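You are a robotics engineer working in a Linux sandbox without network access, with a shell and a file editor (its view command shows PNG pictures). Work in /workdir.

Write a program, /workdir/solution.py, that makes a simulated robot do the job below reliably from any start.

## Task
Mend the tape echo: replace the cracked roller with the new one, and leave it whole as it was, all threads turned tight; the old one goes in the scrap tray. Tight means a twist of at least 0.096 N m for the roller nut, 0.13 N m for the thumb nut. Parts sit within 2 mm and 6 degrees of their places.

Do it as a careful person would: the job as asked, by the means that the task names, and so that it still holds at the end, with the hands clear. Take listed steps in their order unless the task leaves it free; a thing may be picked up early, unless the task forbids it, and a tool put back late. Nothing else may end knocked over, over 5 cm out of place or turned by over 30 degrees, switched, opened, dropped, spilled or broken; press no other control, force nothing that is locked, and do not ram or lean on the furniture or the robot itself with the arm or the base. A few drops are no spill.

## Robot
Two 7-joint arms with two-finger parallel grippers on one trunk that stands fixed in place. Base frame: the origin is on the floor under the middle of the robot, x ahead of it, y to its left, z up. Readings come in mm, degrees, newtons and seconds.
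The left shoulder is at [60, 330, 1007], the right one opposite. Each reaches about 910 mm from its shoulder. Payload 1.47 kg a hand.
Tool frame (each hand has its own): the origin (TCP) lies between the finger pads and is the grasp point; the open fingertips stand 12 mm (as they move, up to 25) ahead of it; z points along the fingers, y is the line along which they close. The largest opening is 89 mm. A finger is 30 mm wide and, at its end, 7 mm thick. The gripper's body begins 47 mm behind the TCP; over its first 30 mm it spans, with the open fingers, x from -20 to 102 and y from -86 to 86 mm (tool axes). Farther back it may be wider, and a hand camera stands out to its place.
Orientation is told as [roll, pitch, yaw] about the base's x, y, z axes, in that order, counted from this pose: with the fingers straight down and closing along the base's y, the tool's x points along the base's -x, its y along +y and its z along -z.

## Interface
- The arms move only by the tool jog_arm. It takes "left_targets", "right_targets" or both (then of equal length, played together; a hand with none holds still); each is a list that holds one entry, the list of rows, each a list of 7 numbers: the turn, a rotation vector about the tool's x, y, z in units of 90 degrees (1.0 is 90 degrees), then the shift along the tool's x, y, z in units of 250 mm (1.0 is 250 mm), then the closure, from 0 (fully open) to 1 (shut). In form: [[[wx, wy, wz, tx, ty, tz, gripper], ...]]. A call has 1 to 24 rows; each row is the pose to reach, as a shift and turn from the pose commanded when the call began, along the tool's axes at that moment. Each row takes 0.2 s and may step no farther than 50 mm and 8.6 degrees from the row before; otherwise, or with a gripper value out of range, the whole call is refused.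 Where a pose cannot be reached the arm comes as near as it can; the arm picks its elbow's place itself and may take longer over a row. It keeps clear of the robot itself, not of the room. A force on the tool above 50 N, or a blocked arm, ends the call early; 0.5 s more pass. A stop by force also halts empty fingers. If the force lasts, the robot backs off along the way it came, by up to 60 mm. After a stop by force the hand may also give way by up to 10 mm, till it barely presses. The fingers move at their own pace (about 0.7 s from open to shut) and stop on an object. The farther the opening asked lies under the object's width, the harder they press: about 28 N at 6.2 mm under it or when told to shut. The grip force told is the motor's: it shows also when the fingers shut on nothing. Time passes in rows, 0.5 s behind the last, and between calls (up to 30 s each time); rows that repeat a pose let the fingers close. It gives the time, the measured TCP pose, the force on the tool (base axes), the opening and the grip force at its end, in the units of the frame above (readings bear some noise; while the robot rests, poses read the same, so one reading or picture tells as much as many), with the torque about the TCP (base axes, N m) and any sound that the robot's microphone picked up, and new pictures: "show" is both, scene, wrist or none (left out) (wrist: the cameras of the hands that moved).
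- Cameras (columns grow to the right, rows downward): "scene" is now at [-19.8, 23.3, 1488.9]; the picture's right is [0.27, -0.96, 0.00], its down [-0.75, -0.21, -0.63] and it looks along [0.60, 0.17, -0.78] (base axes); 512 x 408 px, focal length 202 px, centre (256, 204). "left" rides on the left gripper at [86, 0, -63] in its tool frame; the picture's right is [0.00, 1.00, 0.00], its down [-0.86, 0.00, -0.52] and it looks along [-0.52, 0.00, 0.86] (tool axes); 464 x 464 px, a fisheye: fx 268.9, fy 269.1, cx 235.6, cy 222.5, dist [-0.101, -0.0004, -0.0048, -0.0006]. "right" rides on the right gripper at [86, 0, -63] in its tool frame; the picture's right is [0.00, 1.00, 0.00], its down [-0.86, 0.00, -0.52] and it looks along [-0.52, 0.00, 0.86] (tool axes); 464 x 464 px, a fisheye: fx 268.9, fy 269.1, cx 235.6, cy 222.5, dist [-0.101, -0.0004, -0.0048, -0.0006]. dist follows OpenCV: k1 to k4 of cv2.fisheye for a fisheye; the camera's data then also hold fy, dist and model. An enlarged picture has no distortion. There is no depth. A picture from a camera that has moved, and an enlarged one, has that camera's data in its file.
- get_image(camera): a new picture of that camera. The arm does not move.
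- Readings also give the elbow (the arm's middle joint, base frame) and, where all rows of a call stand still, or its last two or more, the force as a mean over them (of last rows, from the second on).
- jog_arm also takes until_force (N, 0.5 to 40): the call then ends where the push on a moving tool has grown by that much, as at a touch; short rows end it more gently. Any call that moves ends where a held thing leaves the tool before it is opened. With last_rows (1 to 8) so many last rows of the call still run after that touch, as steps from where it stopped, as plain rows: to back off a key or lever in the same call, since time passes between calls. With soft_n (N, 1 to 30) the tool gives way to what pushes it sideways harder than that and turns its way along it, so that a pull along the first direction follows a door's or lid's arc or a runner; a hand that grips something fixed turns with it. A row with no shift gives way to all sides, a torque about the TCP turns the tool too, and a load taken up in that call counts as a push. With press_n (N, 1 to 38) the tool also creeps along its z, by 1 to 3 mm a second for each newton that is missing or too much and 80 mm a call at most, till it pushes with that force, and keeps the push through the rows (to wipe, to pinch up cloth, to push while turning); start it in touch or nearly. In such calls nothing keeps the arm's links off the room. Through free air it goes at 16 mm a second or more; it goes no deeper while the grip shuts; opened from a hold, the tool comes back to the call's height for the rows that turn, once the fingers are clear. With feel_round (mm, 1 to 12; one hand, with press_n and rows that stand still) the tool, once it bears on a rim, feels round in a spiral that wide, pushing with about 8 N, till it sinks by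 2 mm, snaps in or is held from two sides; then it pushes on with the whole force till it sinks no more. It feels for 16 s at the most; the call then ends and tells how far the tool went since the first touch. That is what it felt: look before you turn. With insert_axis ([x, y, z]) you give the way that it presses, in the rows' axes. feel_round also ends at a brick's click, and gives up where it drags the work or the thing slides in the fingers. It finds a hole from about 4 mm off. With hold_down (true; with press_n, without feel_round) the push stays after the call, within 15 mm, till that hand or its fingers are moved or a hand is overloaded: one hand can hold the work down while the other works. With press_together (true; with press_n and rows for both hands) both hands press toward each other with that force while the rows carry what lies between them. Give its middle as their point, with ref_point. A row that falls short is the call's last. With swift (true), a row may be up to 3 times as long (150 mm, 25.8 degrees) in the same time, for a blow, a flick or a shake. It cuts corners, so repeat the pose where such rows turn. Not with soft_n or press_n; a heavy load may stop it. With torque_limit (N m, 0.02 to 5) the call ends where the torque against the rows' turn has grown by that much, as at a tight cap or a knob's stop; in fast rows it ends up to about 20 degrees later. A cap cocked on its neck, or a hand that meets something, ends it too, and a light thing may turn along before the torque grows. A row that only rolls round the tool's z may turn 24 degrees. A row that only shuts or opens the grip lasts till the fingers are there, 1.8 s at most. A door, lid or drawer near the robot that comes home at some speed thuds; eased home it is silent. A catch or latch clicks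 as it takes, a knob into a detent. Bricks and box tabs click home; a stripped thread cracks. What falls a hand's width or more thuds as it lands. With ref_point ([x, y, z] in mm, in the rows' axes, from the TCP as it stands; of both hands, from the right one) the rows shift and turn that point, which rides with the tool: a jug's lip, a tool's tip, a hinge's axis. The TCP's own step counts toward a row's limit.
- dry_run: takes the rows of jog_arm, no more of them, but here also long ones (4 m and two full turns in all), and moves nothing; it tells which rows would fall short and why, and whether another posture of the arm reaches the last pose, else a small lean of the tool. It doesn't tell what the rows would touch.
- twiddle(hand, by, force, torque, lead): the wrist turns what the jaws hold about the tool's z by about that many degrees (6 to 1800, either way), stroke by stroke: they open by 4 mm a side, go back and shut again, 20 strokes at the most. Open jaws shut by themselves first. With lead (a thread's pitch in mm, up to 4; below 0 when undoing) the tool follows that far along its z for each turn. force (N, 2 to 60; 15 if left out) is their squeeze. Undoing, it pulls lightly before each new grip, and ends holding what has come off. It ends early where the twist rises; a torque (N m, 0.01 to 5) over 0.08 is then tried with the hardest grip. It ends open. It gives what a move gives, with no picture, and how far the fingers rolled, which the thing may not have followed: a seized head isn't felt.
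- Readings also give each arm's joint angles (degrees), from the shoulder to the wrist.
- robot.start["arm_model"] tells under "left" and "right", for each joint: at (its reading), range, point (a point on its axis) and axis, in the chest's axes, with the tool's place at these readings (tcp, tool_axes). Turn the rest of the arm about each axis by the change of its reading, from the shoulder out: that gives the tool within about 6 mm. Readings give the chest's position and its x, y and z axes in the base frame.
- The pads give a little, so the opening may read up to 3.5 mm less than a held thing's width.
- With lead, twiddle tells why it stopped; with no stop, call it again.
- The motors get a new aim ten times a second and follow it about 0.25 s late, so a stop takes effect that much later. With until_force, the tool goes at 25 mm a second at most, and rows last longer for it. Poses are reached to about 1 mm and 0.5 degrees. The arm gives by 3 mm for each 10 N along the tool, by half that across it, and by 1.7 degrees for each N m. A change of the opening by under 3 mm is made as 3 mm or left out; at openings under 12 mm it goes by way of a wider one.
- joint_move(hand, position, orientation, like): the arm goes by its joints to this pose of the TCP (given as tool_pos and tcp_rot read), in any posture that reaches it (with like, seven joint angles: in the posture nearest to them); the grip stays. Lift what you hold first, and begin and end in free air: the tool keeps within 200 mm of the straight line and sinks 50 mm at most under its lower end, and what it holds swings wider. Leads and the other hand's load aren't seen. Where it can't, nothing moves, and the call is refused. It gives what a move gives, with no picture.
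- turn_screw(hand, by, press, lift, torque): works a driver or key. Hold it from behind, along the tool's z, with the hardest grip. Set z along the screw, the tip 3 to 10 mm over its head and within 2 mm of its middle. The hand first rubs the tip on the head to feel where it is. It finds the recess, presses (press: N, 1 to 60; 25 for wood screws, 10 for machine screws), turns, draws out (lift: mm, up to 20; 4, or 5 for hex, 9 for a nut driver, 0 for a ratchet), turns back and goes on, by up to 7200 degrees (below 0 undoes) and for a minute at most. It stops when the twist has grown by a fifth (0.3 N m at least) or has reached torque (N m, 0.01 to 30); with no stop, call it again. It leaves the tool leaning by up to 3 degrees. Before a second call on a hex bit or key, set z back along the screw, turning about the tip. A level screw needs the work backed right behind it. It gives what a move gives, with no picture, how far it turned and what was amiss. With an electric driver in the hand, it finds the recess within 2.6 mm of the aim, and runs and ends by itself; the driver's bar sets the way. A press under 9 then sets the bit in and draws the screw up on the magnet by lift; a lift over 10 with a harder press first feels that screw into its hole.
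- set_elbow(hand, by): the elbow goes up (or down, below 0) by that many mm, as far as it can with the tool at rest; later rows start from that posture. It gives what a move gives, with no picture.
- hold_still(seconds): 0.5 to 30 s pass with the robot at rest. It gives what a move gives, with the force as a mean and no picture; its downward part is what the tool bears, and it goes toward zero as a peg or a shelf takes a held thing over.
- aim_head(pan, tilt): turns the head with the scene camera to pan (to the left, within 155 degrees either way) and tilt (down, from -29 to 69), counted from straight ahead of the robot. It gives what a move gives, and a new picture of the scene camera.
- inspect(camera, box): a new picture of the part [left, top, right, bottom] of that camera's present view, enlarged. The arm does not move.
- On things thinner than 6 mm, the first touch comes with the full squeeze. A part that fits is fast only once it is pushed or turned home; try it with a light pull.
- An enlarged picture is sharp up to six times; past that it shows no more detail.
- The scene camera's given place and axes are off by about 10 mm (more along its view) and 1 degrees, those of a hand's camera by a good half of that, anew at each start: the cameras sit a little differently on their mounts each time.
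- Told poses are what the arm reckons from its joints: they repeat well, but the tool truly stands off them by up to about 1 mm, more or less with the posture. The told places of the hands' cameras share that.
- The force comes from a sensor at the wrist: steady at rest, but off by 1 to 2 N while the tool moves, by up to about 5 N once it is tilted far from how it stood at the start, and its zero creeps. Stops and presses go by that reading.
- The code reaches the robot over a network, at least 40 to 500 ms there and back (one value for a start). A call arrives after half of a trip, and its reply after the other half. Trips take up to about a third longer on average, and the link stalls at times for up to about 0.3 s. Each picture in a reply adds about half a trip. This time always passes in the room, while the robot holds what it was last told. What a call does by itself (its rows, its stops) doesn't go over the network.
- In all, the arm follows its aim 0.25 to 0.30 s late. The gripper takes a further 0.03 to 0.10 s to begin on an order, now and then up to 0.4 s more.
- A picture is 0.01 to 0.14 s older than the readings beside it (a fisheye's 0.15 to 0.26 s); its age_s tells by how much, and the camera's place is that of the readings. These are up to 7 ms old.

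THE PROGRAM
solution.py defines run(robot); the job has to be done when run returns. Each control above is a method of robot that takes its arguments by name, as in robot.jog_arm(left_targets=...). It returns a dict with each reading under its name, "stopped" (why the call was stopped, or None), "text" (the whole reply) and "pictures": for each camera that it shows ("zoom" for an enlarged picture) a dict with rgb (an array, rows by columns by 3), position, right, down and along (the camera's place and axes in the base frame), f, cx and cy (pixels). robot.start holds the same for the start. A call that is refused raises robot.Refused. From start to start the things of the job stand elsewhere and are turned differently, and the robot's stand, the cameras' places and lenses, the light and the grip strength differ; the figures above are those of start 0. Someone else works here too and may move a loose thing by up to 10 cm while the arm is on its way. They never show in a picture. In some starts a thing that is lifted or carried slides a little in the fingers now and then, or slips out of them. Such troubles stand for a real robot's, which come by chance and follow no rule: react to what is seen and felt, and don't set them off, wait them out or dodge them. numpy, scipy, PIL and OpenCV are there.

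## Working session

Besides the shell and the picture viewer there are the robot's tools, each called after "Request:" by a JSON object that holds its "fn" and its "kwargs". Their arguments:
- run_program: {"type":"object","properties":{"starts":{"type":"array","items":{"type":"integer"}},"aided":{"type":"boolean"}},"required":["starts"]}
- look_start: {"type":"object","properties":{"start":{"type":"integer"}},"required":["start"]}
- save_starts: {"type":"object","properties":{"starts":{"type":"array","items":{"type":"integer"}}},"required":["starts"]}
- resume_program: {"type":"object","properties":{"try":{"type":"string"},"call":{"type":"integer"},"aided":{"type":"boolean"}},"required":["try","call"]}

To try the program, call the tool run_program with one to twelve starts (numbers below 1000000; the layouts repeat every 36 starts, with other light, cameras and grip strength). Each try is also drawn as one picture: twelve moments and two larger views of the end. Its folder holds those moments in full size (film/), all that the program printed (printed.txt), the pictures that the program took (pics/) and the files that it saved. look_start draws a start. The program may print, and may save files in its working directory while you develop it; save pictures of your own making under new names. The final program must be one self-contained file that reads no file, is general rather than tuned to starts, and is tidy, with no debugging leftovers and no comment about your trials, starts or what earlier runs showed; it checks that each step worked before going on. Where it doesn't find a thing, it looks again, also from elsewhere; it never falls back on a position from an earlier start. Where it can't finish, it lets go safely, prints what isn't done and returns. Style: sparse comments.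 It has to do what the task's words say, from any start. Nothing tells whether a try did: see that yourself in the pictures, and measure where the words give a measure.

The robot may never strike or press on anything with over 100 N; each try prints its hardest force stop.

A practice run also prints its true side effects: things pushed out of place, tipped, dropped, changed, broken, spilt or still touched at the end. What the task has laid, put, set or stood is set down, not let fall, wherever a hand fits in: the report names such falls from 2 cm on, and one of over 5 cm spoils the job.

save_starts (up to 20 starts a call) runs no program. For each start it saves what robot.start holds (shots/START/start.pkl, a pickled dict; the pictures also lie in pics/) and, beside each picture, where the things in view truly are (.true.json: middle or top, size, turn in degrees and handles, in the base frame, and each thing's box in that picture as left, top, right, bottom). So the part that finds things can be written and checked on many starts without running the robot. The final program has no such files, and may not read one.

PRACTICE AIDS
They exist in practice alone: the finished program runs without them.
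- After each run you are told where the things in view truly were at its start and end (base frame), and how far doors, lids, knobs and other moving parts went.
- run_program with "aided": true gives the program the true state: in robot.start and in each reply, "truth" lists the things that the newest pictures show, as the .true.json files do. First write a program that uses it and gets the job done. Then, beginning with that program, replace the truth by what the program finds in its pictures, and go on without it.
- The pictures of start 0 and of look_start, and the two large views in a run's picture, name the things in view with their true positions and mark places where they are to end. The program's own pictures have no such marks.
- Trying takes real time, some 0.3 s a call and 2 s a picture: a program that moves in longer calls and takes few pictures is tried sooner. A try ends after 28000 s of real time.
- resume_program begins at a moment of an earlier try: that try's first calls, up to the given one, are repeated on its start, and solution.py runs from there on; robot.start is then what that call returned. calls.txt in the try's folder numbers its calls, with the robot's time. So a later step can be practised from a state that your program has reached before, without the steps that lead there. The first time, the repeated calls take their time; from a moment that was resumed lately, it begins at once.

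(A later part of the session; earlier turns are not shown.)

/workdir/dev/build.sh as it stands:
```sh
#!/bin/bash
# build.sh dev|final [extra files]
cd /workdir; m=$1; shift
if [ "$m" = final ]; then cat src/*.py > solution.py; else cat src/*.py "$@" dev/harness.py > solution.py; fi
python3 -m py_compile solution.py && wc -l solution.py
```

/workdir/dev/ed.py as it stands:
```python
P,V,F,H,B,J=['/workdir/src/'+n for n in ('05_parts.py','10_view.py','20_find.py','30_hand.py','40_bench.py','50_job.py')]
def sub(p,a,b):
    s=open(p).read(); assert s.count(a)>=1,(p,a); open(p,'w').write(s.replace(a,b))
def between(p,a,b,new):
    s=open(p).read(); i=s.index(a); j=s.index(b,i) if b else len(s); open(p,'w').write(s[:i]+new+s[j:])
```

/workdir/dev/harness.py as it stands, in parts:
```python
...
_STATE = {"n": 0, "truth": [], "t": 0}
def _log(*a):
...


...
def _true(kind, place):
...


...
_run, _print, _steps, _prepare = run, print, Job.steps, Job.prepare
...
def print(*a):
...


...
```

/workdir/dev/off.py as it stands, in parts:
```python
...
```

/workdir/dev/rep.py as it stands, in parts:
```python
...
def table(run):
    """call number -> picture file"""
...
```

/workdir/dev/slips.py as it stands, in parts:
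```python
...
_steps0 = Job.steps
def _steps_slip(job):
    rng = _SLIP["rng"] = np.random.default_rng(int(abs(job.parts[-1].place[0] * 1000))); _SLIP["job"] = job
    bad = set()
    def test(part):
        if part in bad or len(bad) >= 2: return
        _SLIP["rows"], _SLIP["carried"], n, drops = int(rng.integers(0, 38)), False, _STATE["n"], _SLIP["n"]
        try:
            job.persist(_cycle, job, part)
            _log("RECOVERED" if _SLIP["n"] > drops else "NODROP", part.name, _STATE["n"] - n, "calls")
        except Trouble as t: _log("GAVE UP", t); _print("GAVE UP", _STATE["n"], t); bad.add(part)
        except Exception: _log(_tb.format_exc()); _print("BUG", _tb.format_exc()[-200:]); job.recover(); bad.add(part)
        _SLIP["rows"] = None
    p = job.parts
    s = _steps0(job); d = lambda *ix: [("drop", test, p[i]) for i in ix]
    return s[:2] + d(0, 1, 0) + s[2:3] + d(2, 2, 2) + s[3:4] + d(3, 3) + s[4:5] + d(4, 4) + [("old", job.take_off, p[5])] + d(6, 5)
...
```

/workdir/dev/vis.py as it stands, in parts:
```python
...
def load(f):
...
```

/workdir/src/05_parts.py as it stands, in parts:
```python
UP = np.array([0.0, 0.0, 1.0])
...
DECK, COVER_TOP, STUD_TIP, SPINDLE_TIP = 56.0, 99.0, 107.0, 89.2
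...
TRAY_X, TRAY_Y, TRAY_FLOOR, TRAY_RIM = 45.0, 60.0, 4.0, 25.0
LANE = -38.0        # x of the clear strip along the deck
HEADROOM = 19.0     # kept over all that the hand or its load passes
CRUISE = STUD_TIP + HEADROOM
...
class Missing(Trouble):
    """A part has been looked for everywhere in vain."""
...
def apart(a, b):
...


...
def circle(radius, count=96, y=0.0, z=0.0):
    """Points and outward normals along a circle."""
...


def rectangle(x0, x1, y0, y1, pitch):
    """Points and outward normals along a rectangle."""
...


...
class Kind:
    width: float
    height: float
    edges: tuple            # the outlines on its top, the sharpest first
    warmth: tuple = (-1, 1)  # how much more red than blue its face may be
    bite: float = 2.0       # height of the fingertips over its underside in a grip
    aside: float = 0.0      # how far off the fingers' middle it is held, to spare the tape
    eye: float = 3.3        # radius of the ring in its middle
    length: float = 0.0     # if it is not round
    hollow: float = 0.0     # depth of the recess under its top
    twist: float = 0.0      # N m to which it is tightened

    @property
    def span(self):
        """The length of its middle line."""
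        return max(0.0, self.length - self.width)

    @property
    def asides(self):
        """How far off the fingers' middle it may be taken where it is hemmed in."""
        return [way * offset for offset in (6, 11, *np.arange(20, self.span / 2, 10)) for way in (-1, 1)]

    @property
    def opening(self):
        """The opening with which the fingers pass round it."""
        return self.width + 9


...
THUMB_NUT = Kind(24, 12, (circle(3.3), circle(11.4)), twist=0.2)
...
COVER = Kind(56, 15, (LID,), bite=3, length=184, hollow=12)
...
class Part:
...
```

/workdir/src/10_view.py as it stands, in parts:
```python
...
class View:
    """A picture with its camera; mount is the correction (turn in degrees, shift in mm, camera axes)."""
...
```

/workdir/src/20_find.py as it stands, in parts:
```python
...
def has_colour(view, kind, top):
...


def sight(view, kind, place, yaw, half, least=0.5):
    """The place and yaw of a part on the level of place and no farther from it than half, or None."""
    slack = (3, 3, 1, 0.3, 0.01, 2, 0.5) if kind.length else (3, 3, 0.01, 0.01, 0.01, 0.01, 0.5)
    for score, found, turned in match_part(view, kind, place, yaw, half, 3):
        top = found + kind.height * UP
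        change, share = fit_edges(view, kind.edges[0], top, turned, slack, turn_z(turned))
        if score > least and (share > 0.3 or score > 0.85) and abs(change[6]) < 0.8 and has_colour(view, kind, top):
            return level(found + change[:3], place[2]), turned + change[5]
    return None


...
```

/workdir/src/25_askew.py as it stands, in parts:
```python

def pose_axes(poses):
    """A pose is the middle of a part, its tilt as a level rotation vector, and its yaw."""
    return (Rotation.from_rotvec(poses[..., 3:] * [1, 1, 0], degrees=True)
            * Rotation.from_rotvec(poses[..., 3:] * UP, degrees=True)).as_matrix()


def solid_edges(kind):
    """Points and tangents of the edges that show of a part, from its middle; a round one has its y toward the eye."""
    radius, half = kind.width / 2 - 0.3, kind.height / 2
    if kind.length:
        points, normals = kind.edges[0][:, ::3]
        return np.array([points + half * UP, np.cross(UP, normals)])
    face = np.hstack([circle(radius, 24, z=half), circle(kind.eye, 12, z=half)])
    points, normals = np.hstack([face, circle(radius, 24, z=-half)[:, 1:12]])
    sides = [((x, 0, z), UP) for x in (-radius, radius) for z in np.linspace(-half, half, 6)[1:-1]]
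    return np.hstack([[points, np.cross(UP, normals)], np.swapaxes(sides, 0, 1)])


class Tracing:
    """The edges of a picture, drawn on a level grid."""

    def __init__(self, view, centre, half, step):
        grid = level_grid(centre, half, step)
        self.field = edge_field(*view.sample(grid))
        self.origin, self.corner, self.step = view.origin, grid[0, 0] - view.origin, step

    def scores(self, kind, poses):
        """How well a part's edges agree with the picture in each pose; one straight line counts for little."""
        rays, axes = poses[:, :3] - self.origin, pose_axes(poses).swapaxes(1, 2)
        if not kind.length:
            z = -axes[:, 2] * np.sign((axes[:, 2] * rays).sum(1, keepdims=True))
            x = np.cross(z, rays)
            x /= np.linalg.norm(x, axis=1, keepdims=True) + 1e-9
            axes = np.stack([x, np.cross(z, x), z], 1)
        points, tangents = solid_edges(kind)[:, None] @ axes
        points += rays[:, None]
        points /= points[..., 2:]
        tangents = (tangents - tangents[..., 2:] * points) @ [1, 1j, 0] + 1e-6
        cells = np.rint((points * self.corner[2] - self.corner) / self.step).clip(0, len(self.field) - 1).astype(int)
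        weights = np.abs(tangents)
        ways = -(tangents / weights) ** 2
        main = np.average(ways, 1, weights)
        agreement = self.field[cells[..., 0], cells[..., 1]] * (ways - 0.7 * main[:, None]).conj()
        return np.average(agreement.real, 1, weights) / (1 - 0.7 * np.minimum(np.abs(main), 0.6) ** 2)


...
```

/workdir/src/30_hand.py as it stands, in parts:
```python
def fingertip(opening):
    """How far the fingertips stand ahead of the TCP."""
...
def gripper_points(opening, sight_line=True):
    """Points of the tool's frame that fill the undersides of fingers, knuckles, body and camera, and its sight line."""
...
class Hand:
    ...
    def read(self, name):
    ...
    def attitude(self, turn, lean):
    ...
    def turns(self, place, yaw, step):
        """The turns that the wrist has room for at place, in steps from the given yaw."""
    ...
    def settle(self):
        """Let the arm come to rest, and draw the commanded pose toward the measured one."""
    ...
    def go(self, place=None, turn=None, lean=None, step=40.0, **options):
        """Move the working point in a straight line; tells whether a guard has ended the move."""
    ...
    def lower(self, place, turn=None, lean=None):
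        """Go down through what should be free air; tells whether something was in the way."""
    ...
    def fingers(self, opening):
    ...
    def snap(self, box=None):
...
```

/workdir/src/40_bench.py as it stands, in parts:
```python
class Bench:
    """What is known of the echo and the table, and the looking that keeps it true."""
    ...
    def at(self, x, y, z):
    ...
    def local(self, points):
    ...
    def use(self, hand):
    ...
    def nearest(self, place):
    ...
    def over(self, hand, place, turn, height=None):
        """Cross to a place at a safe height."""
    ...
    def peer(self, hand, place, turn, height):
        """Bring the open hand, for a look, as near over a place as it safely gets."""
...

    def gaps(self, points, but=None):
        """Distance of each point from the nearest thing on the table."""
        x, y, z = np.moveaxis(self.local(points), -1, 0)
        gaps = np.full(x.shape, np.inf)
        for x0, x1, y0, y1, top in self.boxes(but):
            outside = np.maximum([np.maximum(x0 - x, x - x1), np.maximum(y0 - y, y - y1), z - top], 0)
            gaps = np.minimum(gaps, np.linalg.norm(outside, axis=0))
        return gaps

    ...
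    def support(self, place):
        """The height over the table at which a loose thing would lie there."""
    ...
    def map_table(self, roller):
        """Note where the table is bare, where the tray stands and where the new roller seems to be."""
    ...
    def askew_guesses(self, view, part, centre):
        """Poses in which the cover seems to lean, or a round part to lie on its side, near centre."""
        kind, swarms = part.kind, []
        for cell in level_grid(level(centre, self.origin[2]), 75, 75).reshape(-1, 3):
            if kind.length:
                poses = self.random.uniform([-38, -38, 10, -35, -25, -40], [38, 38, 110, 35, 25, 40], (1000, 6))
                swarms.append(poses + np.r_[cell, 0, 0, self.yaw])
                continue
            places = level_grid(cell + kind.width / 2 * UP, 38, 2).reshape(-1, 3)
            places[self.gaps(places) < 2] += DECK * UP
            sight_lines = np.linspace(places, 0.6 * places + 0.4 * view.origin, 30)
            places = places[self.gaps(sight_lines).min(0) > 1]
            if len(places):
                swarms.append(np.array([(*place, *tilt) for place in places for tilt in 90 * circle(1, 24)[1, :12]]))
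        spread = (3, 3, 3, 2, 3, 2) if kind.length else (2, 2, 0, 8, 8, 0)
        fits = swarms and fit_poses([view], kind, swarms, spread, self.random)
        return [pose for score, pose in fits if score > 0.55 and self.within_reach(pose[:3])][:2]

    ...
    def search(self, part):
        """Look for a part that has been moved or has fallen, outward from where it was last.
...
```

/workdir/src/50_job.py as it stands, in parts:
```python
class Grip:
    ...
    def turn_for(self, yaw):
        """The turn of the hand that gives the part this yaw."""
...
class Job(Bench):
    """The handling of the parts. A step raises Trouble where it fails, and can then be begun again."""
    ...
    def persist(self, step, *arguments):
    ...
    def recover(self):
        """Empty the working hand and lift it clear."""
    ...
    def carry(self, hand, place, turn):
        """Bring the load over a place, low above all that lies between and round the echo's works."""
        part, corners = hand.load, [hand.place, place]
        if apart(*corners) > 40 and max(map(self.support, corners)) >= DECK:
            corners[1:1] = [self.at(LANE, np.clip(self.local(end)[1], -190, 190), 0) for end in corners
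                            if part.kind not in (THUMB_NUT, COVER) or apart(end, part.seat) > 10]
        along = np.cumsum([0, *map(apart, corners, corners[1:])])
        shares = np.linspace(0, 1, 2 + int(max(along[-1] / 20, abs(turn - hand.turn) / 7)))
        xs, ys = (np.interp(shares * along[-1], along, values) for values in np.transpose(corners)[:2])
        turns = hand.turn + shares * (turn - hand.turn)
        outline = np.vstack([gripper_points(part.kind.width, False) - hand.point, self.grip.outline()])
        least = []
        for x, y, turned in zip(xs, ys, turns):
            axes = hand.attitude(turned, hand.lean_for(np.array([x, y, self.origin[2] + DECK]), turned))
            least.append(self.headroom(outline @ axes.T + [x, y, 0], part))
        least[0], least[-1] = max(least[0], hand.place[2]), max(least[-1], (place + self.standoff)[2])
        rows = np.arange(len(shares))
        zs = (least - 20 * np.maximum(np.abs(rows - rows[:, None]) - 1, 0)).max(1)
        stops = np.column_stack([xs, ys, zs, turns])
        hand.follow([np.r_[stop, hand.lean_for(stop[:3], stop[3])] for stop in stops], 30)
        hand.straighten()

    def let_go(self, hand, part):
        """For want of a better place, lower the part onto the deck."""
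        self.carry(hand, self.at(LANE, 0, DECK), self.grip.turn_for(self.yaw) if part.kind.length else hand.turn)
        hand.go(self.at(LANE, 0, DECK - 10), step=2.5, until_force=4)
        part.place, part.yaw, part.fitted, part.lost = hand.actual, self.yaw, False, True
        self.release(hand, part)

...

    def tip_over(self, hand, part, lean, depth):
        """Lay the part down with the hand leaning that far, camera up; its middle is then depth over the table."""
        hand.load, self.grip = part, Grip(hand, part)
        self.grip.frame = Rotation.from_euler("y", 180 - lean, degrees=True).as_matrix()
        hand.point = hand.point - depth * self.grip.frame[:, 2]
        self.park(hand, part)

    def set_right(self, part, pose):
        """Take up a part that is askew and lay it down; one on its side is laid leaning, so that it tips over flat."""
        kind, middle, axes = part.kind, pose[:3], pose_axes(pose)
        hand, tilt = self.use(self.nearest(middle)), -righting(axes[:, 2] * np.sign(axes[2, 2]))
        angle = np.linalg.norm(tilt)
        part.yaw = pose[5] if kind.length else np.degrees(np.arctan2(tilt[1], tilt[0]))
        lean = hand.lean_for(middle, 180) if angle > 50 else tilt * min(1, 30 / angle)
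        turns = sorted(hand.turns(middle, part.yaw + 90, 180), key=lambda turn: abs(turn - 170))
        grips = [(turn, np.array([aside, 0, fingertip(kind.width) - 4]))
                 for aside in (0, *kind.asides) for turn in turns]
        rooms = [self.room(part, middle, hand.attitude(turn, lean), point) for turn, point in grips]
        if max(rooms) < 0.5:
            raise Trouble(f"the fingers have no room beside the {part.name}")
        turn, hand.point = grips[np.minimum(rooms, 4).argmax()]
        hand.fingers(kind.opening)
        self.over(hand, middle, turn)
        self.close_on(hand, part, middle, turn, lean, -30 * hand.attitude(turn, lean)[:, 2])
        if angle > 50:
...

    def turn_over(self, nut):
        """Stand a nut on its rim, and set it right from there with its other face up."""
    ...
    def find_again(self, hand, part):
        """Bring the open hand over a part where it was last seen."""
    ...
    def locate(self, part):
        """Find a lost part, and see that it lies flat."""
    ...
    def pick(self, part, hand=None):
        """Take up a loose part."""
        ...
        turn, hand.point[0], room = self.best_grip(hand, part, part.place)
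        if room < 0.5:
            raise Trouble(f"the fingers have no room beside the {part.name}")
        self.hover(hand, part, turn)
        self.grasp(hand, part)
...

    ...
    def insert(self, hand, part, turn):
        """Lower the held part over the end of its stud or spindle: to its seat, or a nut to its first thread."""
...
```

View /tmp/m.png

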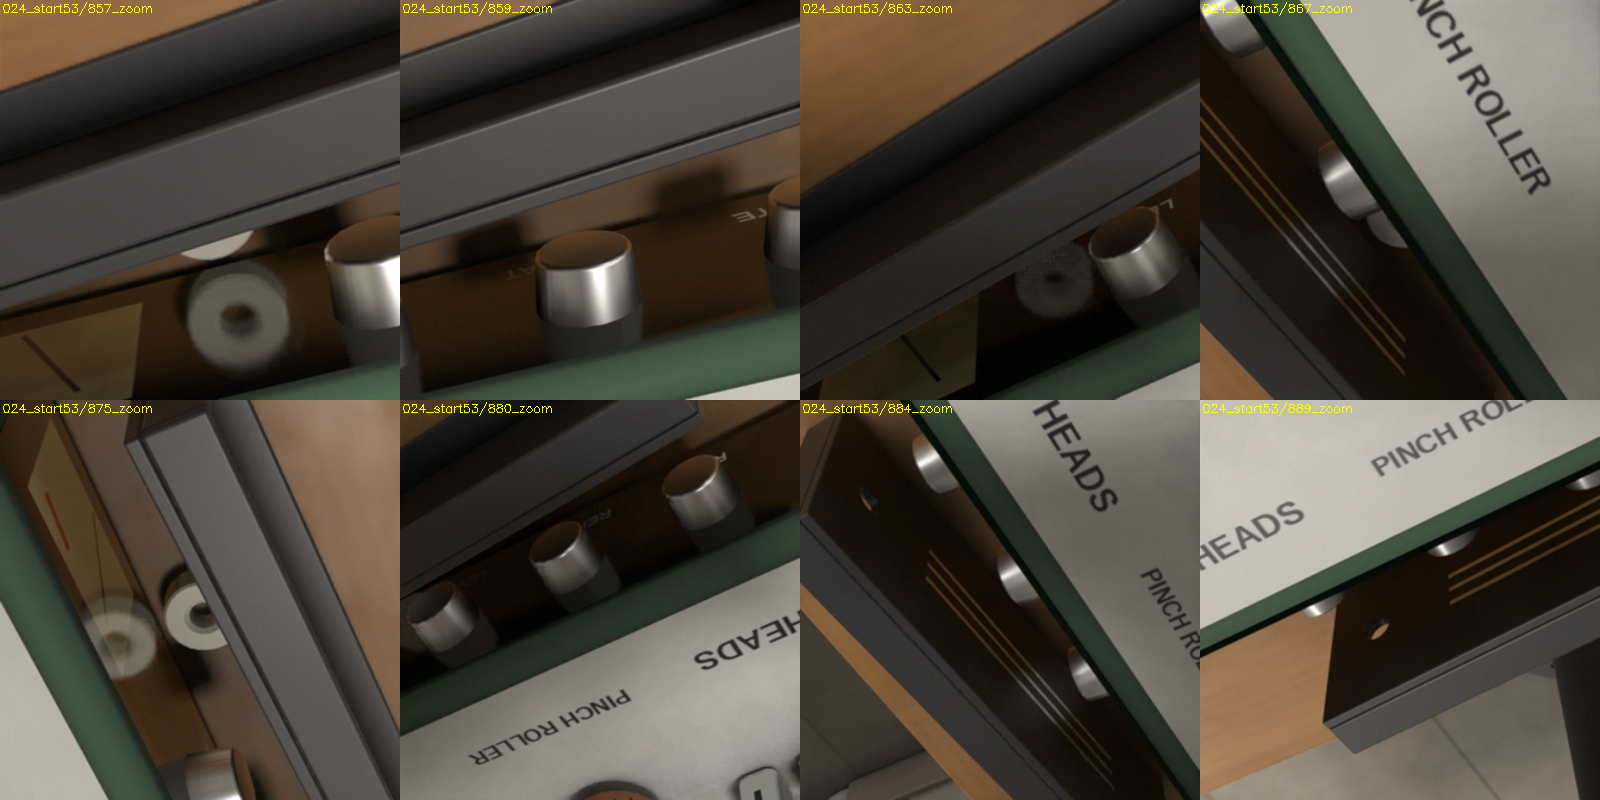

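```bash
cd /workdir; cp -r src old/src_024; cat > /tmp/e.py <<'EOF'
exec(open('/workdir/dev/ed.py').read())
sub(F, '''        if score > least and (share > 0.3 or score > 0.85) and abs(change[6]) < 0.8 and has_colour(view, kind, top):''',
 '''        if (score > 0.85 or (score > least and share > 0.3 and abs(change[6]) < 0.8)) and has_colour(view, kind, top):''')
sub(P, '''LANE = -38.0        # x of the clear strip along the deck
''', '')
sub(P, '''    @property
    def opening(self):''', '''    @property
    def lane(self):
        """The x at which it passes along the deck in front of the works."""
        return min(-38, -21 - self.width / 2)

    @property
    def opening(self):''')
sub(J, '''            corners[1:1] = [self.at(LANE, np.clip(self.local(end)[1], -190, 190), 0) for end in corners
                            if part.kind not in (THUMB_NUT, COVER) or apart(end, part.seat) > 10]''',
'''            corners[1:1] = [self.at(part.kind.lane, np.clip(self.local(end)[1], -190, 190), 0) for end in corners
                            if part.kind is not THUMB_NUT or apart(end, part.seat) > 10]''')
sub(J, '''        self.carry(hand, self.at(LANE, 0, DECK), self.grip.turn_for(self.yaw) if part.kind.length else hand.turn)
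        hand.go(self.at(LANE, 0, DECK - 10), step=2.5, until_force=4)''',
'''        place = self.at(part.kind.lane, 0, DECK)
        self.carry(hand, place, self.grip.turn_for(self.yaw) if part.kind.length else hand.turn)
        hand.go(place - 10 * UP, step=2.5, until_force=4)''')
sub(B, '''    def gaps(self, points, but=None):
        """Distance of each point from the nearest thing on the table."""
        x, y, z = np.moveaxis(self.local(points), -1, 0)
        gaps = np.full(x.shape, np.inf)
        for x0, x1, y0, y1, top in self.boxes(but):''', '''    def gaps(self, points, but=None, floor=-1):
        """Distance of each point from the nearest thing that rises over floor."""
        x, y, z = np.moveaxis(self.local(points), -1, 0)
        gaps, boxes = np.full(x.shape, np.inf), self.boxes(but)
        for x0, x1, y0, y1, top in boxes[boxes[:, 4] > floor]:''')
sub(J, '''    def tip_over(self''', '''    def drag_clear(self, hand, part, top):
        """Draw a part that is hemmed in toward more room, under the shut fingertips."""
        floor = self.support(top)
        ways = [way for way in 25 * circle(1, 16)[1] if self.support(top + 1.4 * way) == floor] or [np.zeros(3)]
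        way = max(ways, key=lambda way: self.gaps(np.linspace(top, top + way, 4), part, floor + 1).sum())
        touches = [(turn, np.array([*offset, fingertip(0)])) for offset in ((0, 0), (11, 0), (-11, 0), (0, 8), (0, -8))
                   for turn in hand.turns(top, self.yaw, 15)]
        rooms = [self.gaps(top + (gripper_points(0, False) - point) @ hand.attitude(turn, np.zeros(3)).T, part).min()
                 for turn, point in touches]
        turn, hand.point = touches[np.minimum(rooms, 4).argmax()]
        part.lost = True
        hand.fingers(0)
        self.over(hand, top, turn)
        if not hand.lower(top + 12 * UP) and hand.go(top - 5 * UP, step=1.6, until_force=2.5):
            hand.go(hand.place + way, step=3, press_n=4)
        hand.go(hand.place + self.standoff, step=10)

    def tip_over(self''')
sub(J, '''        if max(rooms) < 0.5:
''', '''        if max(rooms) < 0.5:
            self.drag_clear(hand, part, middle + kind.width / 2 * UP)
''')
sub(J, '''        if room < 0.5:
''', '''        if room < 0.5:
            self.drag_clear(hand, part, part.place + part.kind.height * UP)
''')
EOF
python3 /tmp/e.py; grep -n "LANE" src/*.py; cat > /tmp/t.py <<'EOF'
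import sys,os
sys.path.insert(0,'/workdir/dev')
from off import *
import pickle
n=0
for run in sorted(glob.glob('/workdir/runs/02[0-4]_start*')):
    run=os.path.basename(run)
    try: d=pickle.load(open(f'/workdir/runs/{run}/replies.pkl','rb'))
    except Exception: continue
    import re
    for l in open(f'/workdir/runs/{run}/log.txt'):
        m=re.search(r'sight (.*?) \[(.*?)\] -> None scores \[([-\d.]+)',l)
        if m and float(m.group(3))>0.85: print(run,l.strip()[:170]); n+=1
print(n)
EOF
python3 /tmp/t.py | tail -30
```

```text
021_start75 sight thumb nut [ 646.11 -185.67  795.99] -> None scores [0.96, -2.0, -2.0] swell 0.42 share 0.23 | true ([647.0, -186.0, 802.0], 180, -33.0)
021_start75 sight thumb nut [ 645.81 -186.19  795.99] -> None scores [0.96, -2.0, -2.0] swell 0.36 share 0.24 | true ([647.0, -186.0, 802.0], 180, -33.0)
021_start75 sight thumb nut [ 646.86 -185.65  795.99] -> None scores [0.96, -2.0, -2.0] swell 0.05 share 0.24 | true ([647.0, -186.0, 802.0], 180, -33.0)
021_start75 sight thumb nut [ 646.12 -186.17  795.99] -> None scores [0.96, -2.0, -2.0] swell 0.46 share 0.21 | true ([647.0, -186.0, 802.0], 180, -33.0)
021_start75 sight thumb nut [ 645.99 -193.95  795.99] -> None scores [0.98, 0.4, 0.21] swell -0.21 share 0.28 | true ([647.0, -186.0, 802.0], 180, -33.0)
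021_start75 sight thumb nut [ 645.99 -186.01  795.99] -> None scores [0.96, -2.0, -2.0] swell 0.42 share 0.24 | true ([647.0, -186.0, 802.0], 180, -33.0)
021_start75 sight thumb nut [ 645.93 -187.    795.99] -> None scores [0.97, -2.0, -2.0] swell 0.39 share 0.21 | true ([647.0, -186.0, 802.0], 180, -33.0)
024_start51 sight thumb nut [629.68 -49.99 796.09] -> None scores [0.97, -2.0, -2.0] swell 0.01 share 0.24 | true ([630.0, -51.0, 802.0], 180, 6.0)
024_start51 sight thumb nut [629.58 -50.15 796.09] -> None scores [0.96, -2.0, -2.0] swell -0.01 share 0.25 | true ([630.0, -51.0, 802.0], 180, 6.0)
024_start51 sight thumb nut [629.73 -50.09 796.09] -> None scores [0.96, -2.0, -2.0] swell 0.04 share 0.23 | true ([630.0, -51.0, 802.0], 180, 6.0)
024_start51 sight thumb nut [629.35 -50.42 796.09] -> None scores [0.96, 0.29, 0.22] swell 0.48 share 0.24 | true ([630.0, -51.0, 802.0], 180, 6.0)
024_start51 sight thumb nut [629.83 -50.29 796.09] -> None scores [0.96, -2.0, -2.0] swell -0.19 share 0.23 | true ([630.0, -51.0, 802.0], 180, 6.0)
024_start51 sight thumb nut [629.58 -49.9  796.09] -> None scores [0.96, 0.28, 0.23] swell 0.46 share 0.29 | true ([630.0, -51.0, 802.0], 180, 6.0)
024_start51 sight thumb nut [628.03 -57.64 796.09] -> None scores [0.97, 0.31, 0.18] swell -0.51 share 0.30 | true ([630.0, -51.0, 802.0], 180, 6.0)
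14
```

```bash
cd /workdir; cat dev/askew.py | head -40; cat > /tmp/e.py <<'EOF'
exec(open('/workdir/dev/ed.py').read())
A='/workdir/src/25_askew.py'
between(A, 'def pose_axes', 'class Tracing', '''def pose_axes(poses):
    """A pose is the middle of a part, its tilt as a rotation vector across its own axis, and its yaw."""
    return (Rotation.from_rotvec(poses[..., 3:] * UP, degrees=True)
            * Rotation.from_rotvec(poses[..., 3:] * [1, 1, 0], degrees=True)).as_matrix()


def solid_edges(kind):
    """Points and tangents along a part's edges, from its middle, and the normals of the two faces that meet there.
    A round part has its top and its y toward the eye, and only the edges that then show."""
    radius, half = kind.width / 2 - 0.3, kind.height / 2
    if kind.length:
        rim = rectangle(-radius, radius, -kind.length / 2, kind.length / 2, 8)
        marks = kind.edges[0][:, ::3]
        marks = marks[:, np.abs(marks[0, :, 0]) < 7]
        marks = marks[:, np.abs(marks[0, :, 1]) < 85]
        edges = [(point + way * half * UP, np.cross(UP, normal), way * UP, normal if outline is rim else UP)
                 for outline, way in ((rim, 1), (rim, -1), (marks, 1)) for point, normal in zip(*outline)]
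    else:
        face = np.hstack([circle(radius, 24, z=half), circle(kind.eye, 12, z=half), circle(radius, 24, z=-half)[:, 1:12]])
        edges = [(point, np.cross(UP, normal), UP, UP) for point, normal in zip(*face)]
        edges += [((x, 0, z), UP, UP, UP) for x in (-radius, radius) for z in np.linspace(-half, half, 6)[1:-1]]
    return np.swapaxes(edges, 0, 1)


''')
sub(A, '''        points, tangents = solid_edges(kind)[:, None] @ axes
        points += rays[:, None]
''', '''        points, tangents, *faces = solid_edges(kind)[:, None] @ axes
        points += rays[:, None]
        shown = ((faces * points).sum(-1) < 0).any(0) | (not kind.length)
''')
sub(A, '''        weights = np.abs(tangents)
        ways = -(tangents / weights) ** 2
''', '''        ways, weights = -(tangents / np.abs(tangents)) ** 2, np.abs(tangents) * shown
''')
EOF
python3 /tmp/e.py; cat > dev/edge.py <<'EOF'
import sys,re,time
sys.path.insert(0,'/workdir/dev')
from off import *
def scans(run,n0,count=3):
    d,t=rep.table(run); L=open(f'/workdir/runs/{run}/log.txt').read()
    m=re.search(r'== map_table.*?array\(\[ *([-\d.]+) *, *([-\d.]+) *, *([-\d.]+)',L); org=np.array(m.groups(),float)
    mounts={}
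    for m in re.finditer(r'== calibrate .*?\(array\(\[(.*?)\]\), array\(\[(.*?)\]',L): mounts[len(mounts)]=np.array(eval(m.group(1)))
    sides=re.findall(r'calibrate/go (\w) \{',L); order=[]
    for s in sides:
        if s not in order: order.append(s)
    ms={order[0]:mounts[0],order[1]:mounts[len(mounts)-1]}
    out=[]
    for m in re.finditer(r'\n(\d+) \S*(scan|verify)/look/survey/snap \w+ (\w)',L):
        n=int(m.group(1))
        if n>n0 and len(out)<count:
            tr=[x for x in d['replies'][n].get('truth',[]) if x['name']=='head cover']
            out.append((n,m.group(2),View(load(t[n]),ms[m.group(3)]),tr[0] if tr else None))
    return org,out
def bench(org):
    b=Bench.__new__(Bench); b.origin,b.yaw,b.parts,b.tray,b.random=org,0.,[],None,np.random.default_rng(0); return b
CASES=[('024_start53',261),('024_start75',288),('024_start76',281),('024_start81',410),('024_start55',308),('024_start54',256),('024_start54',311),('024_start77',336),('024_start78',635),('024_start81',313)]
if __name__=='__main__':
    for run,n0 in CASES:
        org,vs=scans(run,n0,4); b=bench(org); part=Part('c',COVER,org,0,org)
        tr=[x[3] for x in vs if x[3]][0]; c=np.array(tr['centre'])
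        print(run,n0,'true',c-org,tr['tilt'],tr.get('yaw'))
        for n,what,v,_ in vs:
            if what!='scan': continue
            t0=time.time(); g=b.askew_guesses(v,part,c+[15,-20,0])
            print('   ',n,[np.round(np.r_[p[:3]-c,p[3:]]) for p in g],'%.1fs'%(time.time()-t0))
EOF
cat > /tmp/e.py <<'EOF'
exec(open('/workdir/dev/ed.py').read())
sub(B, '''                poses = self.random.uniform([-38, -38, 10, -35, -25, -40], [38, 38, 110, 35, 25, 40], (1000, 6))
                swarms.append(poses + np.r_[cell, 0, 0, self.yaw])
''', '''                for roll, spread in ((0, (35, 25, 40)), (80, (4, 18, 20)), (-80, (4, 18, 20))):
                    poses = self.random.uniform(-1, 1, (1000, 6)) * (38, 38, 50, *spread)
                    swarms.append(poses + np.r_[cell + 60 * UP, 0, roll, self.yaw])
''')
EOF
python3 /tmp/e.py; timeout 570 python3 dev/edge.py
```

```text
exec(open('/workdir/dev/off.py').read())
import os
def cases(pat='018_*'):
    for f in sorted(glob.glob(f'/workdir/runs/{pat}/drops.pkl')):
        run=f.split('/')[-2]; d,t=rep.table(run)
        for i,r in enumerate(pickle.load(open(f,'rb'))):
            vs=[]
            for n,axes,origin in r['views']:
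                v=View(load(t[max(c for c in t if c<=n)])); v.axes,v.origin=axes,origin; vs.append(v)
            yield f'{run[9:]}.{i}',r,vs
def bench(r):
    b=Bench.__new__(Bench); b.origin,b.yaw,b.tray,b.tray_yaw=r['origin'],0.0,r['tray'],0.0
    kinds=lambda n: KINDS[n.replace('left ','').replace('right ','')]
    b.parts=[Part(n,kinds(n),p,0,np.array(p)) for n,p in r['parts']]
    return b
024_start53 261 true [-20.93 -29.38  84.36] 90 -82.0
    269 [array([ 94.,  27.,  14., -10., 147.,  -8.])] 13.4s
    276 [array([ 93.,  32.,   2.,  -2., 179.,  -1.]), array([ 98.,  35.,  -4.,  -7., 152.,  -6.])] 13.0s
    283 [] 13.6s
    290 [array([114.,   9., -23.,  -9., 152.,  -9.]), array([118.,  11., -27.,   5., 150.,   4.])] 14.9s
024_start75 288 true [-14.12 -80.74  84.01] 90 -86.0
    292 [array([ 96.,  70.,  -6.,  -3., 137.,  -3.]), array([ 94.,  37.,  -4.,   0., 137.,   1.])] 14.1s
    299 [array([  -3.,   31., -110.,  -11.,  144.,   -6.]), array([   4.,   32., -105.,  -15.,  120.,  -12.])] 13.8s
    306 [array([ 85.,  84.,   3., -16., 177., -10.]), array([ 44.,  -7., -83., -13., 148.,  -7.])] 14.0s
    313 [array([101.,  32.,   4., -18., 156., -14.]), array([101.,  59.,   5., -29., 152., -23.])] 13.7s
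024_start76 281 true [-101.81   71.46   27.71] 90 -95.0
    285 [] 12.9s
    296 [array([112., -23.,  63.,   6., 112.,   7.]), array([128., -62.,  33., -15., 139., -14.])] 11.9s
    303 [] 11.9s
    310 [array([ 147.,  -29.,  -50.,  -14., -188.,   10.])] 12.5s
024_start81 410 true [-10.68 -84.25  84.26] 64 -92.0
    418 [array([ 86.,  83.,   4.,   9., 164.,   7.]), array([ 16.,   6., -57., -12., 161., -11.])] 12.3s
    425 [array([  9.,  -2., -18., -19., 156., -17.]), array([ 13.,  -2., -22.,   4., 144.,   1.])] 11.9s
024_start55 308 true [-104.23  -69.19    7.16] 180 -88.0
    316 [array([  -3.,    1.,   -8.,   10., -161.,   -5.]), array([ -3.,   0., -10.,   3.,  28.,   2.])] 11.9s
    323 [array([126.,  75.,  68.,   7., 138.,   6.]), array([-1.,  1.,  0.,  0.,  3.,  2.])] 12.1s
    334 [] 12.1s
    343 [array([114., 118.,  69.,   5., 138.,   5.])] 12.2s
024_start54 256 true [ -44.77 -183.28   44.27] 24 -93.0
    260 [array([ -0.,  -2.,  -5.,  19., -13.,  -6.]), array([-1., -3., -9., 18., -9., -5.])] 12.9s
024_start54 311 true [ -14.77 -111.28   84.27] 34 -85.0
    315 [array([ -1.,  -1.,  -3.,  15., -24.,   3.]), array([105.,  62., -16.,  -9., 134.,  -9.])] 12.3s
024_start77 336 true [ -40.93 -201.12   48.41] 16 -93.0
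    341 [array([-2., -1.,  5., 20.,  2., -2.]), array([-1., -1.,  1., 19.,  5., -2.])] 12.1s
024_start78 635 true [ -32.69 -177.97   49.11] 27 -85.0
    639 [array([-0., -2., -3., 27.,  1.,  5.]), array([ 0., -2., -5., 26., -0.,  4.])] 12.2s
024_start81 313 true [ -50.68 -207.25   39.26] 20 -96.0
    318 [array([-2.,  0., -0., 20., -6., -7.]), array([-1.,  2., -2., 16., -6., -7.])] 12.3s
```

```bash
cd /workdir; cp old/src_024/25_askew.py src/; cat > /tmp/e.py <<'EOF'
exec(open('/workdir/dev/ed.py').read())
sub(B, '''                for roll, spread in ((0, (35, 25, 40)), (80, (4, 18, 20)), (-80, (4, 18, 20))):
                    poses = self.random.uniform(-1, 1, (1000, 6)) * (38, 38, 50, *spread)
                    swarms.append(poses + np.r_[cell + 60 * UP, 0, roll, self.yaw])
''', '''                poses = self.random.uniform([-38, -38, 10, -35, -25, -40], [38, 38, 110, 35, 25, 40], (1000, 6))
                swarms.append(poses + np.r_[cell, 0, 0, self.yaw])
''')
s=open('/workdir/dev/slips.py').read()
s=s[:s.index("    s = _steps0(job); d =")]+'''    def seen(part):
        job.busy.settle(); job.busy.snap(); t = _true(part.kind, part.place)
        return t and (np.round(job.local(np.array(t[0]))), t[1])
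    def drag(how):
        def f(part):
            try:
                hand = job.use(job.nearest(part.place))
                if how == "deck":
                    hand = job.pick(part); job.let_go(hand, part); job.locate(part)
                if how == "rim":
                    job.locate = lambda nut: None
                    try: job.turn_over(part)
                    finally: del job.locate
                    pose = job.search(part); top = pose[:3] + part.kind.width / 2 * UP; hand = job.busy
                else:
                    job.find_again(hand, part); top = part.place + part.kind.height * UP
                a = seen(part); n = _STATE["n"]; job.drag_clear(hand, part, top); job.recover(); hand.fingers(60)
                _print("DRAG", n, how, part.name, a, "->", seen(part))
            except Trouble as t: _print("drag trouble", _STATE["n"], t); job.recover()
            except Exception: _print("BUG", _tb.format_exc()[-300:]); job.recover()
            job.persist(job.take_off, part)
        return f
    search0 = job.search
    def search(part):
        if part.kind.length:
            job.peer(job.use(job.nearest(part.place)), part.place, 30, 220); t = seen(part)
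            _log("LANDED", t)
            if not t or t[1] > 50: raise Missing(f"cover landed {t}")
        return search0(part)
    job.search = search
    s = _steps0(job); d = lambda *ix: [("drop", test, p[i]) for i in ix]
    k = int(rng.integers(0, 4))
    first = [("drag", drag(("flat", "rim", "rim", "deck")[k]), p[k % 2])]
    return s[:3] + first + d(*[2] * 9)
Job.steps = _steps_slip
'''
s=s.replace("rng.integers(0, 38)","rng.integers(0, 40)")
open('/workdir/dev/slips2.py','w').write(s)
EOF
python3 /tmp/e.py; diff old/src_024/40_bench.py src/40_bench.py | head -20; dev/build.sh dev dev/slips2.py
```

```text
86,87c86,87
<     def gaps(self, points, but=None):
<         """Distance of each point from the nearest thing on the table."""
---
>     def gaps(self, points, but=None, floor=-1):
>         """Distance of each point from the nearest thing that rises over floor."""
89,90c89,90
<         gaps = np.full(x.shape, np.inf)
<         for x0, x1, y0, y1, top in self.boxes(but):
---
>         gaps, boxes = np.full(x.shape, np.inf), self.boxes(but)
>         for x0, x1, y0, y1, top in boxes[boxes[:, 4] > floor]:
1696 solution.py
```

Request:
{"fn": "run_program", "kwargs": {"starts": [82,83,84,85,86,87,88,89,90,91,108,109], "aided": true}}

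```text
start 82: the program ran to its end; ended at 164 s after 100 calls; force stops 0; side effects: none; picture: runs/025_start82/film.png
truly, at the start (base frame, mm): new roller middle [650.0, -259.0, 747.0], turned -112.0 degrees; head cover middle [690.0, -70.0, 831.0], turned -90.0 degrees; thumb nut middle [690.0, 5.0, 845.0], turned -90.0 degrees; thumb nut middle [690.0, -145.0, 845.0], turned -90.0 degrees; echo scrap top [705.0, 210.0, 744.0], turned -90.0 degrees; scrap tray middle [705.0, 210.0, 752.0], turned -90.0 degrees
truly, at the end (base frame, mm): new roller middle [650.0, -259.0, 747.0], turned -112.0 degrees; head cover middle [690.0, -70.0, 831.0], turned -90.0 degrees; thumb nut middle [690.0, 5.0, 845.0], turned -90.0 degrees; thumb nut middle [690.0, -145.0, 845.0], turned -90.0 degrees; echo scrap top [705.0, 210.0, 744.0], turned -90.0 degrees; tape echo middle [730.0, -70.0, 793.0], turned -90.0 degrees; scrap tray middle [705.0, 210.0, 752.0], turned -90.0 degrees; leaflet middle [1011.0, 4.0, 873.0], turned -79.0 degrees
calls 100 sim 163.9 real 221

start 83: the program ran to its end; ended at 134 s after 88 calls; force stops 0; side effects: none; picture: runs/025_start83/film.png
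truly, at the start (base frame, mm): new roller middle [529.0, -166.0, 747.0], turned 8.0 degrees; head cover middle [640.0, 80.0, 831.0], turned -90.0 degrees; thumb nut middle [640.0, 155.0, 845.0], turned -90.0 degrees; thumb nut middle [640.0, 5.0, 845.0], turned -90.0 degrees; cracked roller middle [640.0, 55.0, 807.0], turned -90.0 degrees; echo scrap top [655.0, 360.0, 744.0], turned -90.0 degrees; scrap tray middle [655.0, 360.0, 752.0], turned -90.0 degrees; tape echo middle [679.0, 80.0, 793.0], turned -90.0 degrees
truly, at the end (base frame, mm): new roller middle [529.0, -166.0, 747.0], turned 8.0 degrees; head cover middle [640.0, 80.0, 831.0], turned -90.0 degrees; thumb nut middle [640.0, 155.0, 845.0], turned -90.0 degrees; thumb nut middle [640.0, 5.0, 845.0], turned -90.0 degrees; cracked roller middle [640.0, 55.0, 807.0], turned -90.0 degrees; echo scrap top [655.0, 360.0, 744.0], turned -90.0 degrees; scrap tray middle [655.0, 360.0, 752.0], turned -90.0 degrees; tape echo middle [680.0, 80.0, 793.0], turned -90.0 degrees
calls 88 sim 133.7 real 194

start 84: the program ran to its end; ended at 140 s after 89 calls; force stops 0; side effects: none; picture: runs/025_start84/film.png
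truly, at the start (base frame, mm): new roller middle [641.0, -292.0, 747.0], turned 70.0 degrees; head cover middle [640.0, -70.0, 831.0], turned -90.0 degrees; thumb nut middle [640.0, 5.0, 845.0], turned -90.0 degrees; thumb nut middle [640.0, -145.0, 845.0], turned -90.0 degrees; echo scrap top [655.0, 210.0, 744.0], turned -90.0 degrees; scrap tray middle [655.0, 210.0, 752.0], turned -90.0 degrees
truly, at the end (base frame, mm): new roller middle [641.0, -292.0, 747.0], turned 70.0 degrees; head cover middle [640.0, -70.0, 831.0], turned -90.0 degrees; thumb nut middle [640.0, 5.0, 845.0], turned -90.0 degrees; thumb nut middle [640.0, -145.0, 845.0], turned -90.0 degrees; echo scrap top [655.0, 210.0, 744.0], turned -90.0 degrees; tape echo middle [680.0, -70.0, 793.0], turned -90.0 degrees; scrap tray middle [655.0, 210.0, 752.0], turned -90.0 degrees; leaflet middle [1006.0, -31.0, 873.0], turned -100.0 degrees
calls 89 sim 139.7 real 193

start 85: the program ran to its end; ended at 148 s after 88 calls; force stops 0; side effects: none; picture: runs/025_start85/film.png
truly, at the start (base frame, mm): new roller middle [641.0, -235.0, 747.0], turned 68.0 degrees; head cover middle [690.0, 30.0, 831.0], turned -90.0 degrees; thumb nut middle [690.0, 105.0, 845.0], turned -90.0 degrees; thumb nut middle [690.0, -45.0, 845.0], turned -90.0 degrees; echo scrap top [705.0, 310.0, 744.0], turned -90.0 degrees
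truly, at the end (base frame, mm): new roller middle [641.0, -235.0, 747.0], turned 68.0 degrees; head cover middle [690.0, 30.0, 831.0], turned -90.0 degrees; thumb nut middle [690.0, 105.0, 845.0], turned -90.0 degrees; thumb nut middle [690.0, -45.0, 845.0], turned -90.0 degrees; echo scrap top [705.0, 310.0, 744.0], turned -90.0 degrees; tape echo middle [730.0, 30.0, 793.0], turned -90.0 degrees; scrap tray middle [705.0, 310.0, 752.0], turned -90.0 degrees; leaflet middle [1051.0, -47.0, 873.0], turned -105.0 degrees
calls 88 sim 147.8 real 210

start 86: the program ran to its end; ended at 153 s after 88 calls; force stops 0; side effects: none; picture: runs/025_start86/film.png
truly, at the start (base frame, mm): new roller middle [554.0, -268.0, 747.0], turned -137.0 degrees; head cover middle [640.0, 80.0, 831.0], turned -90.0 degrees; thumb nut middle [640.0, 155.0, 845.0], turned -90.0 degrees; thumb nut middle [640.0, 5.0, 845.0], turned -90.0 degrees; echo scrap top [655.0, 360.0, 744.0], turned -90.0 degrees; scrap tray middle [655.0, 360.0, 752.0], turned -90.0 degrees; tape echo middle [679.0, 80.0, 793.0], turned -90.0 degrees
truly, at the end (base frame, mm): new roller middle [554.0, -268.0, 747.0], turned -137.0 degrees; head cover middle [640.0, 80.0, 831.0], turned -90.0 degrees; thumb nut middle [640.0, 155.0, 845.0], turned -90.0 degrees; thumb nut middle [640.0, 5.0, 845.0], turned -90.0 degrees; echo scrap top [655.0, 360.0, 744.0], turned -90.0 degrees; scrap tray middle [655.0, 360.0, 752.0], turned -90.0 degrees; tape echo middle [680.0, 80.0, 793.0], turned -90.0 degrees
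calls 88 sim 152.2 real 205

start 87: the program ran to its end; ended at 527 s after 335 calls; force stops 0; side effects: none; picture: runs/025_start87/film.png
truly, at the start (base frame, mm): new roller middle [780.0, -181.0, 747.0], turned -141.0 degrees; head cover middle [640.0, 80.0, 831.0], turned -90.0 degrees; thumb nut middle [640.0, 155.0, 845.0], turned -90.0 degrees; thumb nut middle [640.0, 5.0, 845.0], turned -90.0 degrees; echo scrap top [655.0, 360.0, 744.0], turned -90.0 degrees; tape echo middle [679.0, 80.0, 793.0], turned -90.0 degrees
truly, at the end (base frame, mm): new roller middle [780.0, -181.0, 747.0], turned -141.0 degrees; head cover middle [640.0, 80.0, 831.0], turned -90.0 degrees; thumb nut middle [640.0, 155.0, 845.0], turned -90.0 degrees; thumb nut middle [640.0, 5.0, 845.0], turned -90.0 degrees; echo scrap top [655.0, 360.0, 744.0], turned -90.0 degrees; scrap tray middle [655.0, 360.0, 752.0], turned -90.0 degrees; tape echo middle [680.0, 80.0, 793.0], turned -90.0 degrees; leaflet middle [1007.0, 87.0, 873.0], turned -105.0 degrees
calls 335 sim 526.5 real 506

start 88: the program ran to its end; ended at 164 s after 89 calls; force stops 0; side effects: none; picture: runs/025_start88/film.png
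truly, at the start (base frame, mm): new roller middle [566.0, -172.0, 747.0], turned -101.0 degrees; head cover middle [640.0, 30.0, 831.0], turned -90.0 degrees; thumb nut middle [640.0, 105.0, 845.0], turned -90.0 degrees; thumb nut middle [640.0, -45.0, 845.0], turned -90.0 degrees; echo scrap top [655.0, 310.0, 744.0], turned -90.0 degrees; scrap tray middle [655.0, 310.0, 752.0], turned -90.0 degrees; tape echo middle [679.0, 30.0, 793.0], turned -90.0 degrees
truly, at the end (base frame, mm): new roller middle [566.0, -172.0, 747.0], turned -101.0 degrees; head cover middle [640.0, 30.0, 831.0], turned -90.0 degrees; thumb nut middle [640.0, 105.0, 845.0], turned -90.0 degrees; thumb nut middle [640.0, -45.0, 845.0], turned -90.0 degrees; echo scrap top [655.0, 310.0, 744.0], turned -90.0 degrees; tape echo middle [680.0, 30.0, 793.0], turned -90.0 degrees; scrap tray middle [655.0, 310.0, 752.0], turned -90.0 degrees
calls 89 sim 163.2 real 224

start 89: the program ran to its end; ended at 122 s after 87 calls; force stops 0; side effects: none; picture: runs/025_start89/film.png
truly, at the start (base frame, mm): new roller middle [655.0, -313.0, 747.0], turned 108.0 degrees; head cover middle [640.0, -70.0, 831.0], turned -90.0 degrees; thumb nut middle [640.0, 5.0, 845.0], turned -90.0 degrees; thumb nut middle [640.0, -145.0, 845.0], turned -90.0 degrees; echo scrap top [655.0, 210.0, 744.0], turned -90.0 degrees; scrap tray middle [655.0, 210.0, 752.0], turned -90.0 degrees; tape echo middle [679.0, -70.0, 793.0], turned -90.0 degrees
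truly, at the end (base frame, mm): new roller middle [655.0, -313.0, 747.0], turned 108.0 degrees; head cover middle [640.0, -70.0, 831.0], turned -90.0 degrees; thumb nut middle [640.0, 5.0, 845.0], turned -90.0 degrees; thumb nut middle [640.0, -145.0, 845.0], turned -90.0 degrees; echo scrap top [655.0, 210.0, 744.0], turned -90.0 degrees; tape echo middle [680.0, -70.0, 793.0], turned -90.0 degrees; scrap tray middle [655.0, 210.0, 752.0], turned -90.0 degrees
calls 87 sim 121.5 real 182

start 90: the program ran to its end; ended at 202 s after 105 calls; force stops 0; side effects: none; picture: runs/025_start90/film.png
truly, at the start (base frame, mm): new roller middle [683.0, -259.0, 747.0], turned -152.0 degrees; head cover middle [690.0, -20.0, 831.0], turned -90.0 degrees; thumb nut middle [690.0, 55.0, 845.0], turned -90.0 degrees; thumb nut middle [690.0, -95.0, 845.0], turned -90.0 degrees; echo scrap top [705.0, 260.0, 744.0], turned -90.0 degrees
truly, at the end (base frame, mm): new roller middle [683.0, -259.0, 747.0], turned -152.0 degrees; head cover middle [690.0, -20.0, 831.0], turned -90.0 degrees; thumb nut middle [690.0, 55.0, 845.0], turned -90.0 degrees; thumb nut middle [690.0, -95.0, 845.0], turned -90.0 degrees; cracked roller middle [690.0, -45.0, 807.0], turned -90.0 degrees; echo scrap top [705.0, 260.0, 744.0], turned -90.0 degrees; scrap tray middle [705.0, 260.0, 752.0], turned -90.0 degrees; tape echo middle [730.0, -20.0, 793.0], turned -90.0 degrees
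calls 105 sim 202.2 real 241

start 91: the program ran to its end; ended at 1214 s after 702 calls; force stops 0; side effects: none; picture: runs/025_start91/film.png
truly, at the start (base frame, mm): new roller middle [761.0, -434.0, 747.0], turned 49.0 degrees; head cover middle [640.0, -120.0, 831.0], turned -90.0 degrees; thumb nut middle [640.0, -45.0, 845.0], turned -90.0 degrees; thumb nut middle [640.0, -195.0, 845.0], turned -90.0 degrees; echo scrap top [655.0, 160.0, 744.0], turned -90.0 degrees; scrap tray middle [655.0, 160.0, 752.0], turned -90.0 degrees
truly, at the end (base frame, mm): new roller middle [761.0, -434.0, 747.0], turned 49.0 degrees; head cover middle [640.0, -120.0, 831.0], turned -90.0 degrees; thumb nut middle [640.0, -45.0, 845.0], turned -90.0 degrees; thumb nut middle [640.0, -195.0, 845.0], turned -90.0 degrees; echo scrap top [655.0, 160.0, 744.0], turned -90.0 degrees; scrap tray middle [655.0, 160.0, 752.0], turned -90.0 degrees; tape echo middle [680.0, -120.0, 793.0], turned -90.0 degrees
calls 702 sim 1213.0 real 1021

start 108: the program ran to its end; ended at 140 s after 89 calls; force stops 0; side effects: none; picture: runs/025_start108/film.png
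truly, at the start (base frame, mm): new roller middle [567.0, -128.0, 747.0], turned 37.0 degrees; head cover middle [640.0, 80.0, 831.0], turned -90.0 degrees; thumb nut middle [640.0, 155.0, 845.0], turned -90.0 degrees; thumb nut middle [640.0, 5.0, 845.0], turned -90.0 degrees; echo scrap top [655.0, 360.0, 744.0], turned -90.0 degrees
truly, at the end (base frame, mm): new roller middle [567.0, -128.0, 747.0], turned 37.0 degrees; head cover middle [640.0, 80.0, 831.0], turned -90.0 degrees; thumb nut middle [640.0, 155.0, 845.0], turned -90.0 degrees; thumb nut middle [640.0, 5.0, 845.0], turned -90.0 degrees; echo scrap top [655.0, 360.0, 744.0], turned -90.0 degrees; tape echo middle [680.0, 80.0, 793.0], turned -90.0 degrees; scrap tray middle [655.0, 360.0, 752.0], turned -90.0 degrees
calls 89 sim 139.6 real 212

start 109: the program ran to its end; ended at 142 s after 87 calls; force stops 0; side effects: none; picture: runs/025_start109/film.png
truly, at the start (base frame, mm): new roller middle [634.0, -318.0, 747.0], turned -104.0 degrees; head cover middle [640.0, -70.0, 831.0], turned -90.0 degrees; thumb nut middle [640.0, 5.0, 845.0], turned -90.0 degrees; thumb nut middle [640.0, -145.0, 845.0], turned -90.0 degrees; echo scrap top [655.0, 210.0, 744.0], turned -90.0 degrees; scrap tray middle [655.0, 210.0, 752.0], turned -90.0 degrees; tape echo middle [679.0, -70.0, 793.0], turned -90.0 degrees
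truly, at the end (base frame, mm): new roller middle [634.0, -318.0, 747.0], turned -104.0 degrees; head cover middle [640.0, -70.0, 831.0], turned -90.0 degrees; thumb nut middle [640.0, 5.0, 845.0], turned -90.0 degrees; thumb nut middle [640.0, -145.0, 845.0], turned -90.0 degrees; echo scrap top [655.0, 210.0, 744.0], turned -90.0 degrees; tape echo middle [680.0, -70.0, 793.0], turned -90.0 degrees; scrap tray middle [655.0, 210.0, 752.0], turned -90.0 degrees; leaflet middle [976.0, -106.0, 873.0], turned -100.0 degrees
calls 87 sim 142.0 real 206
```

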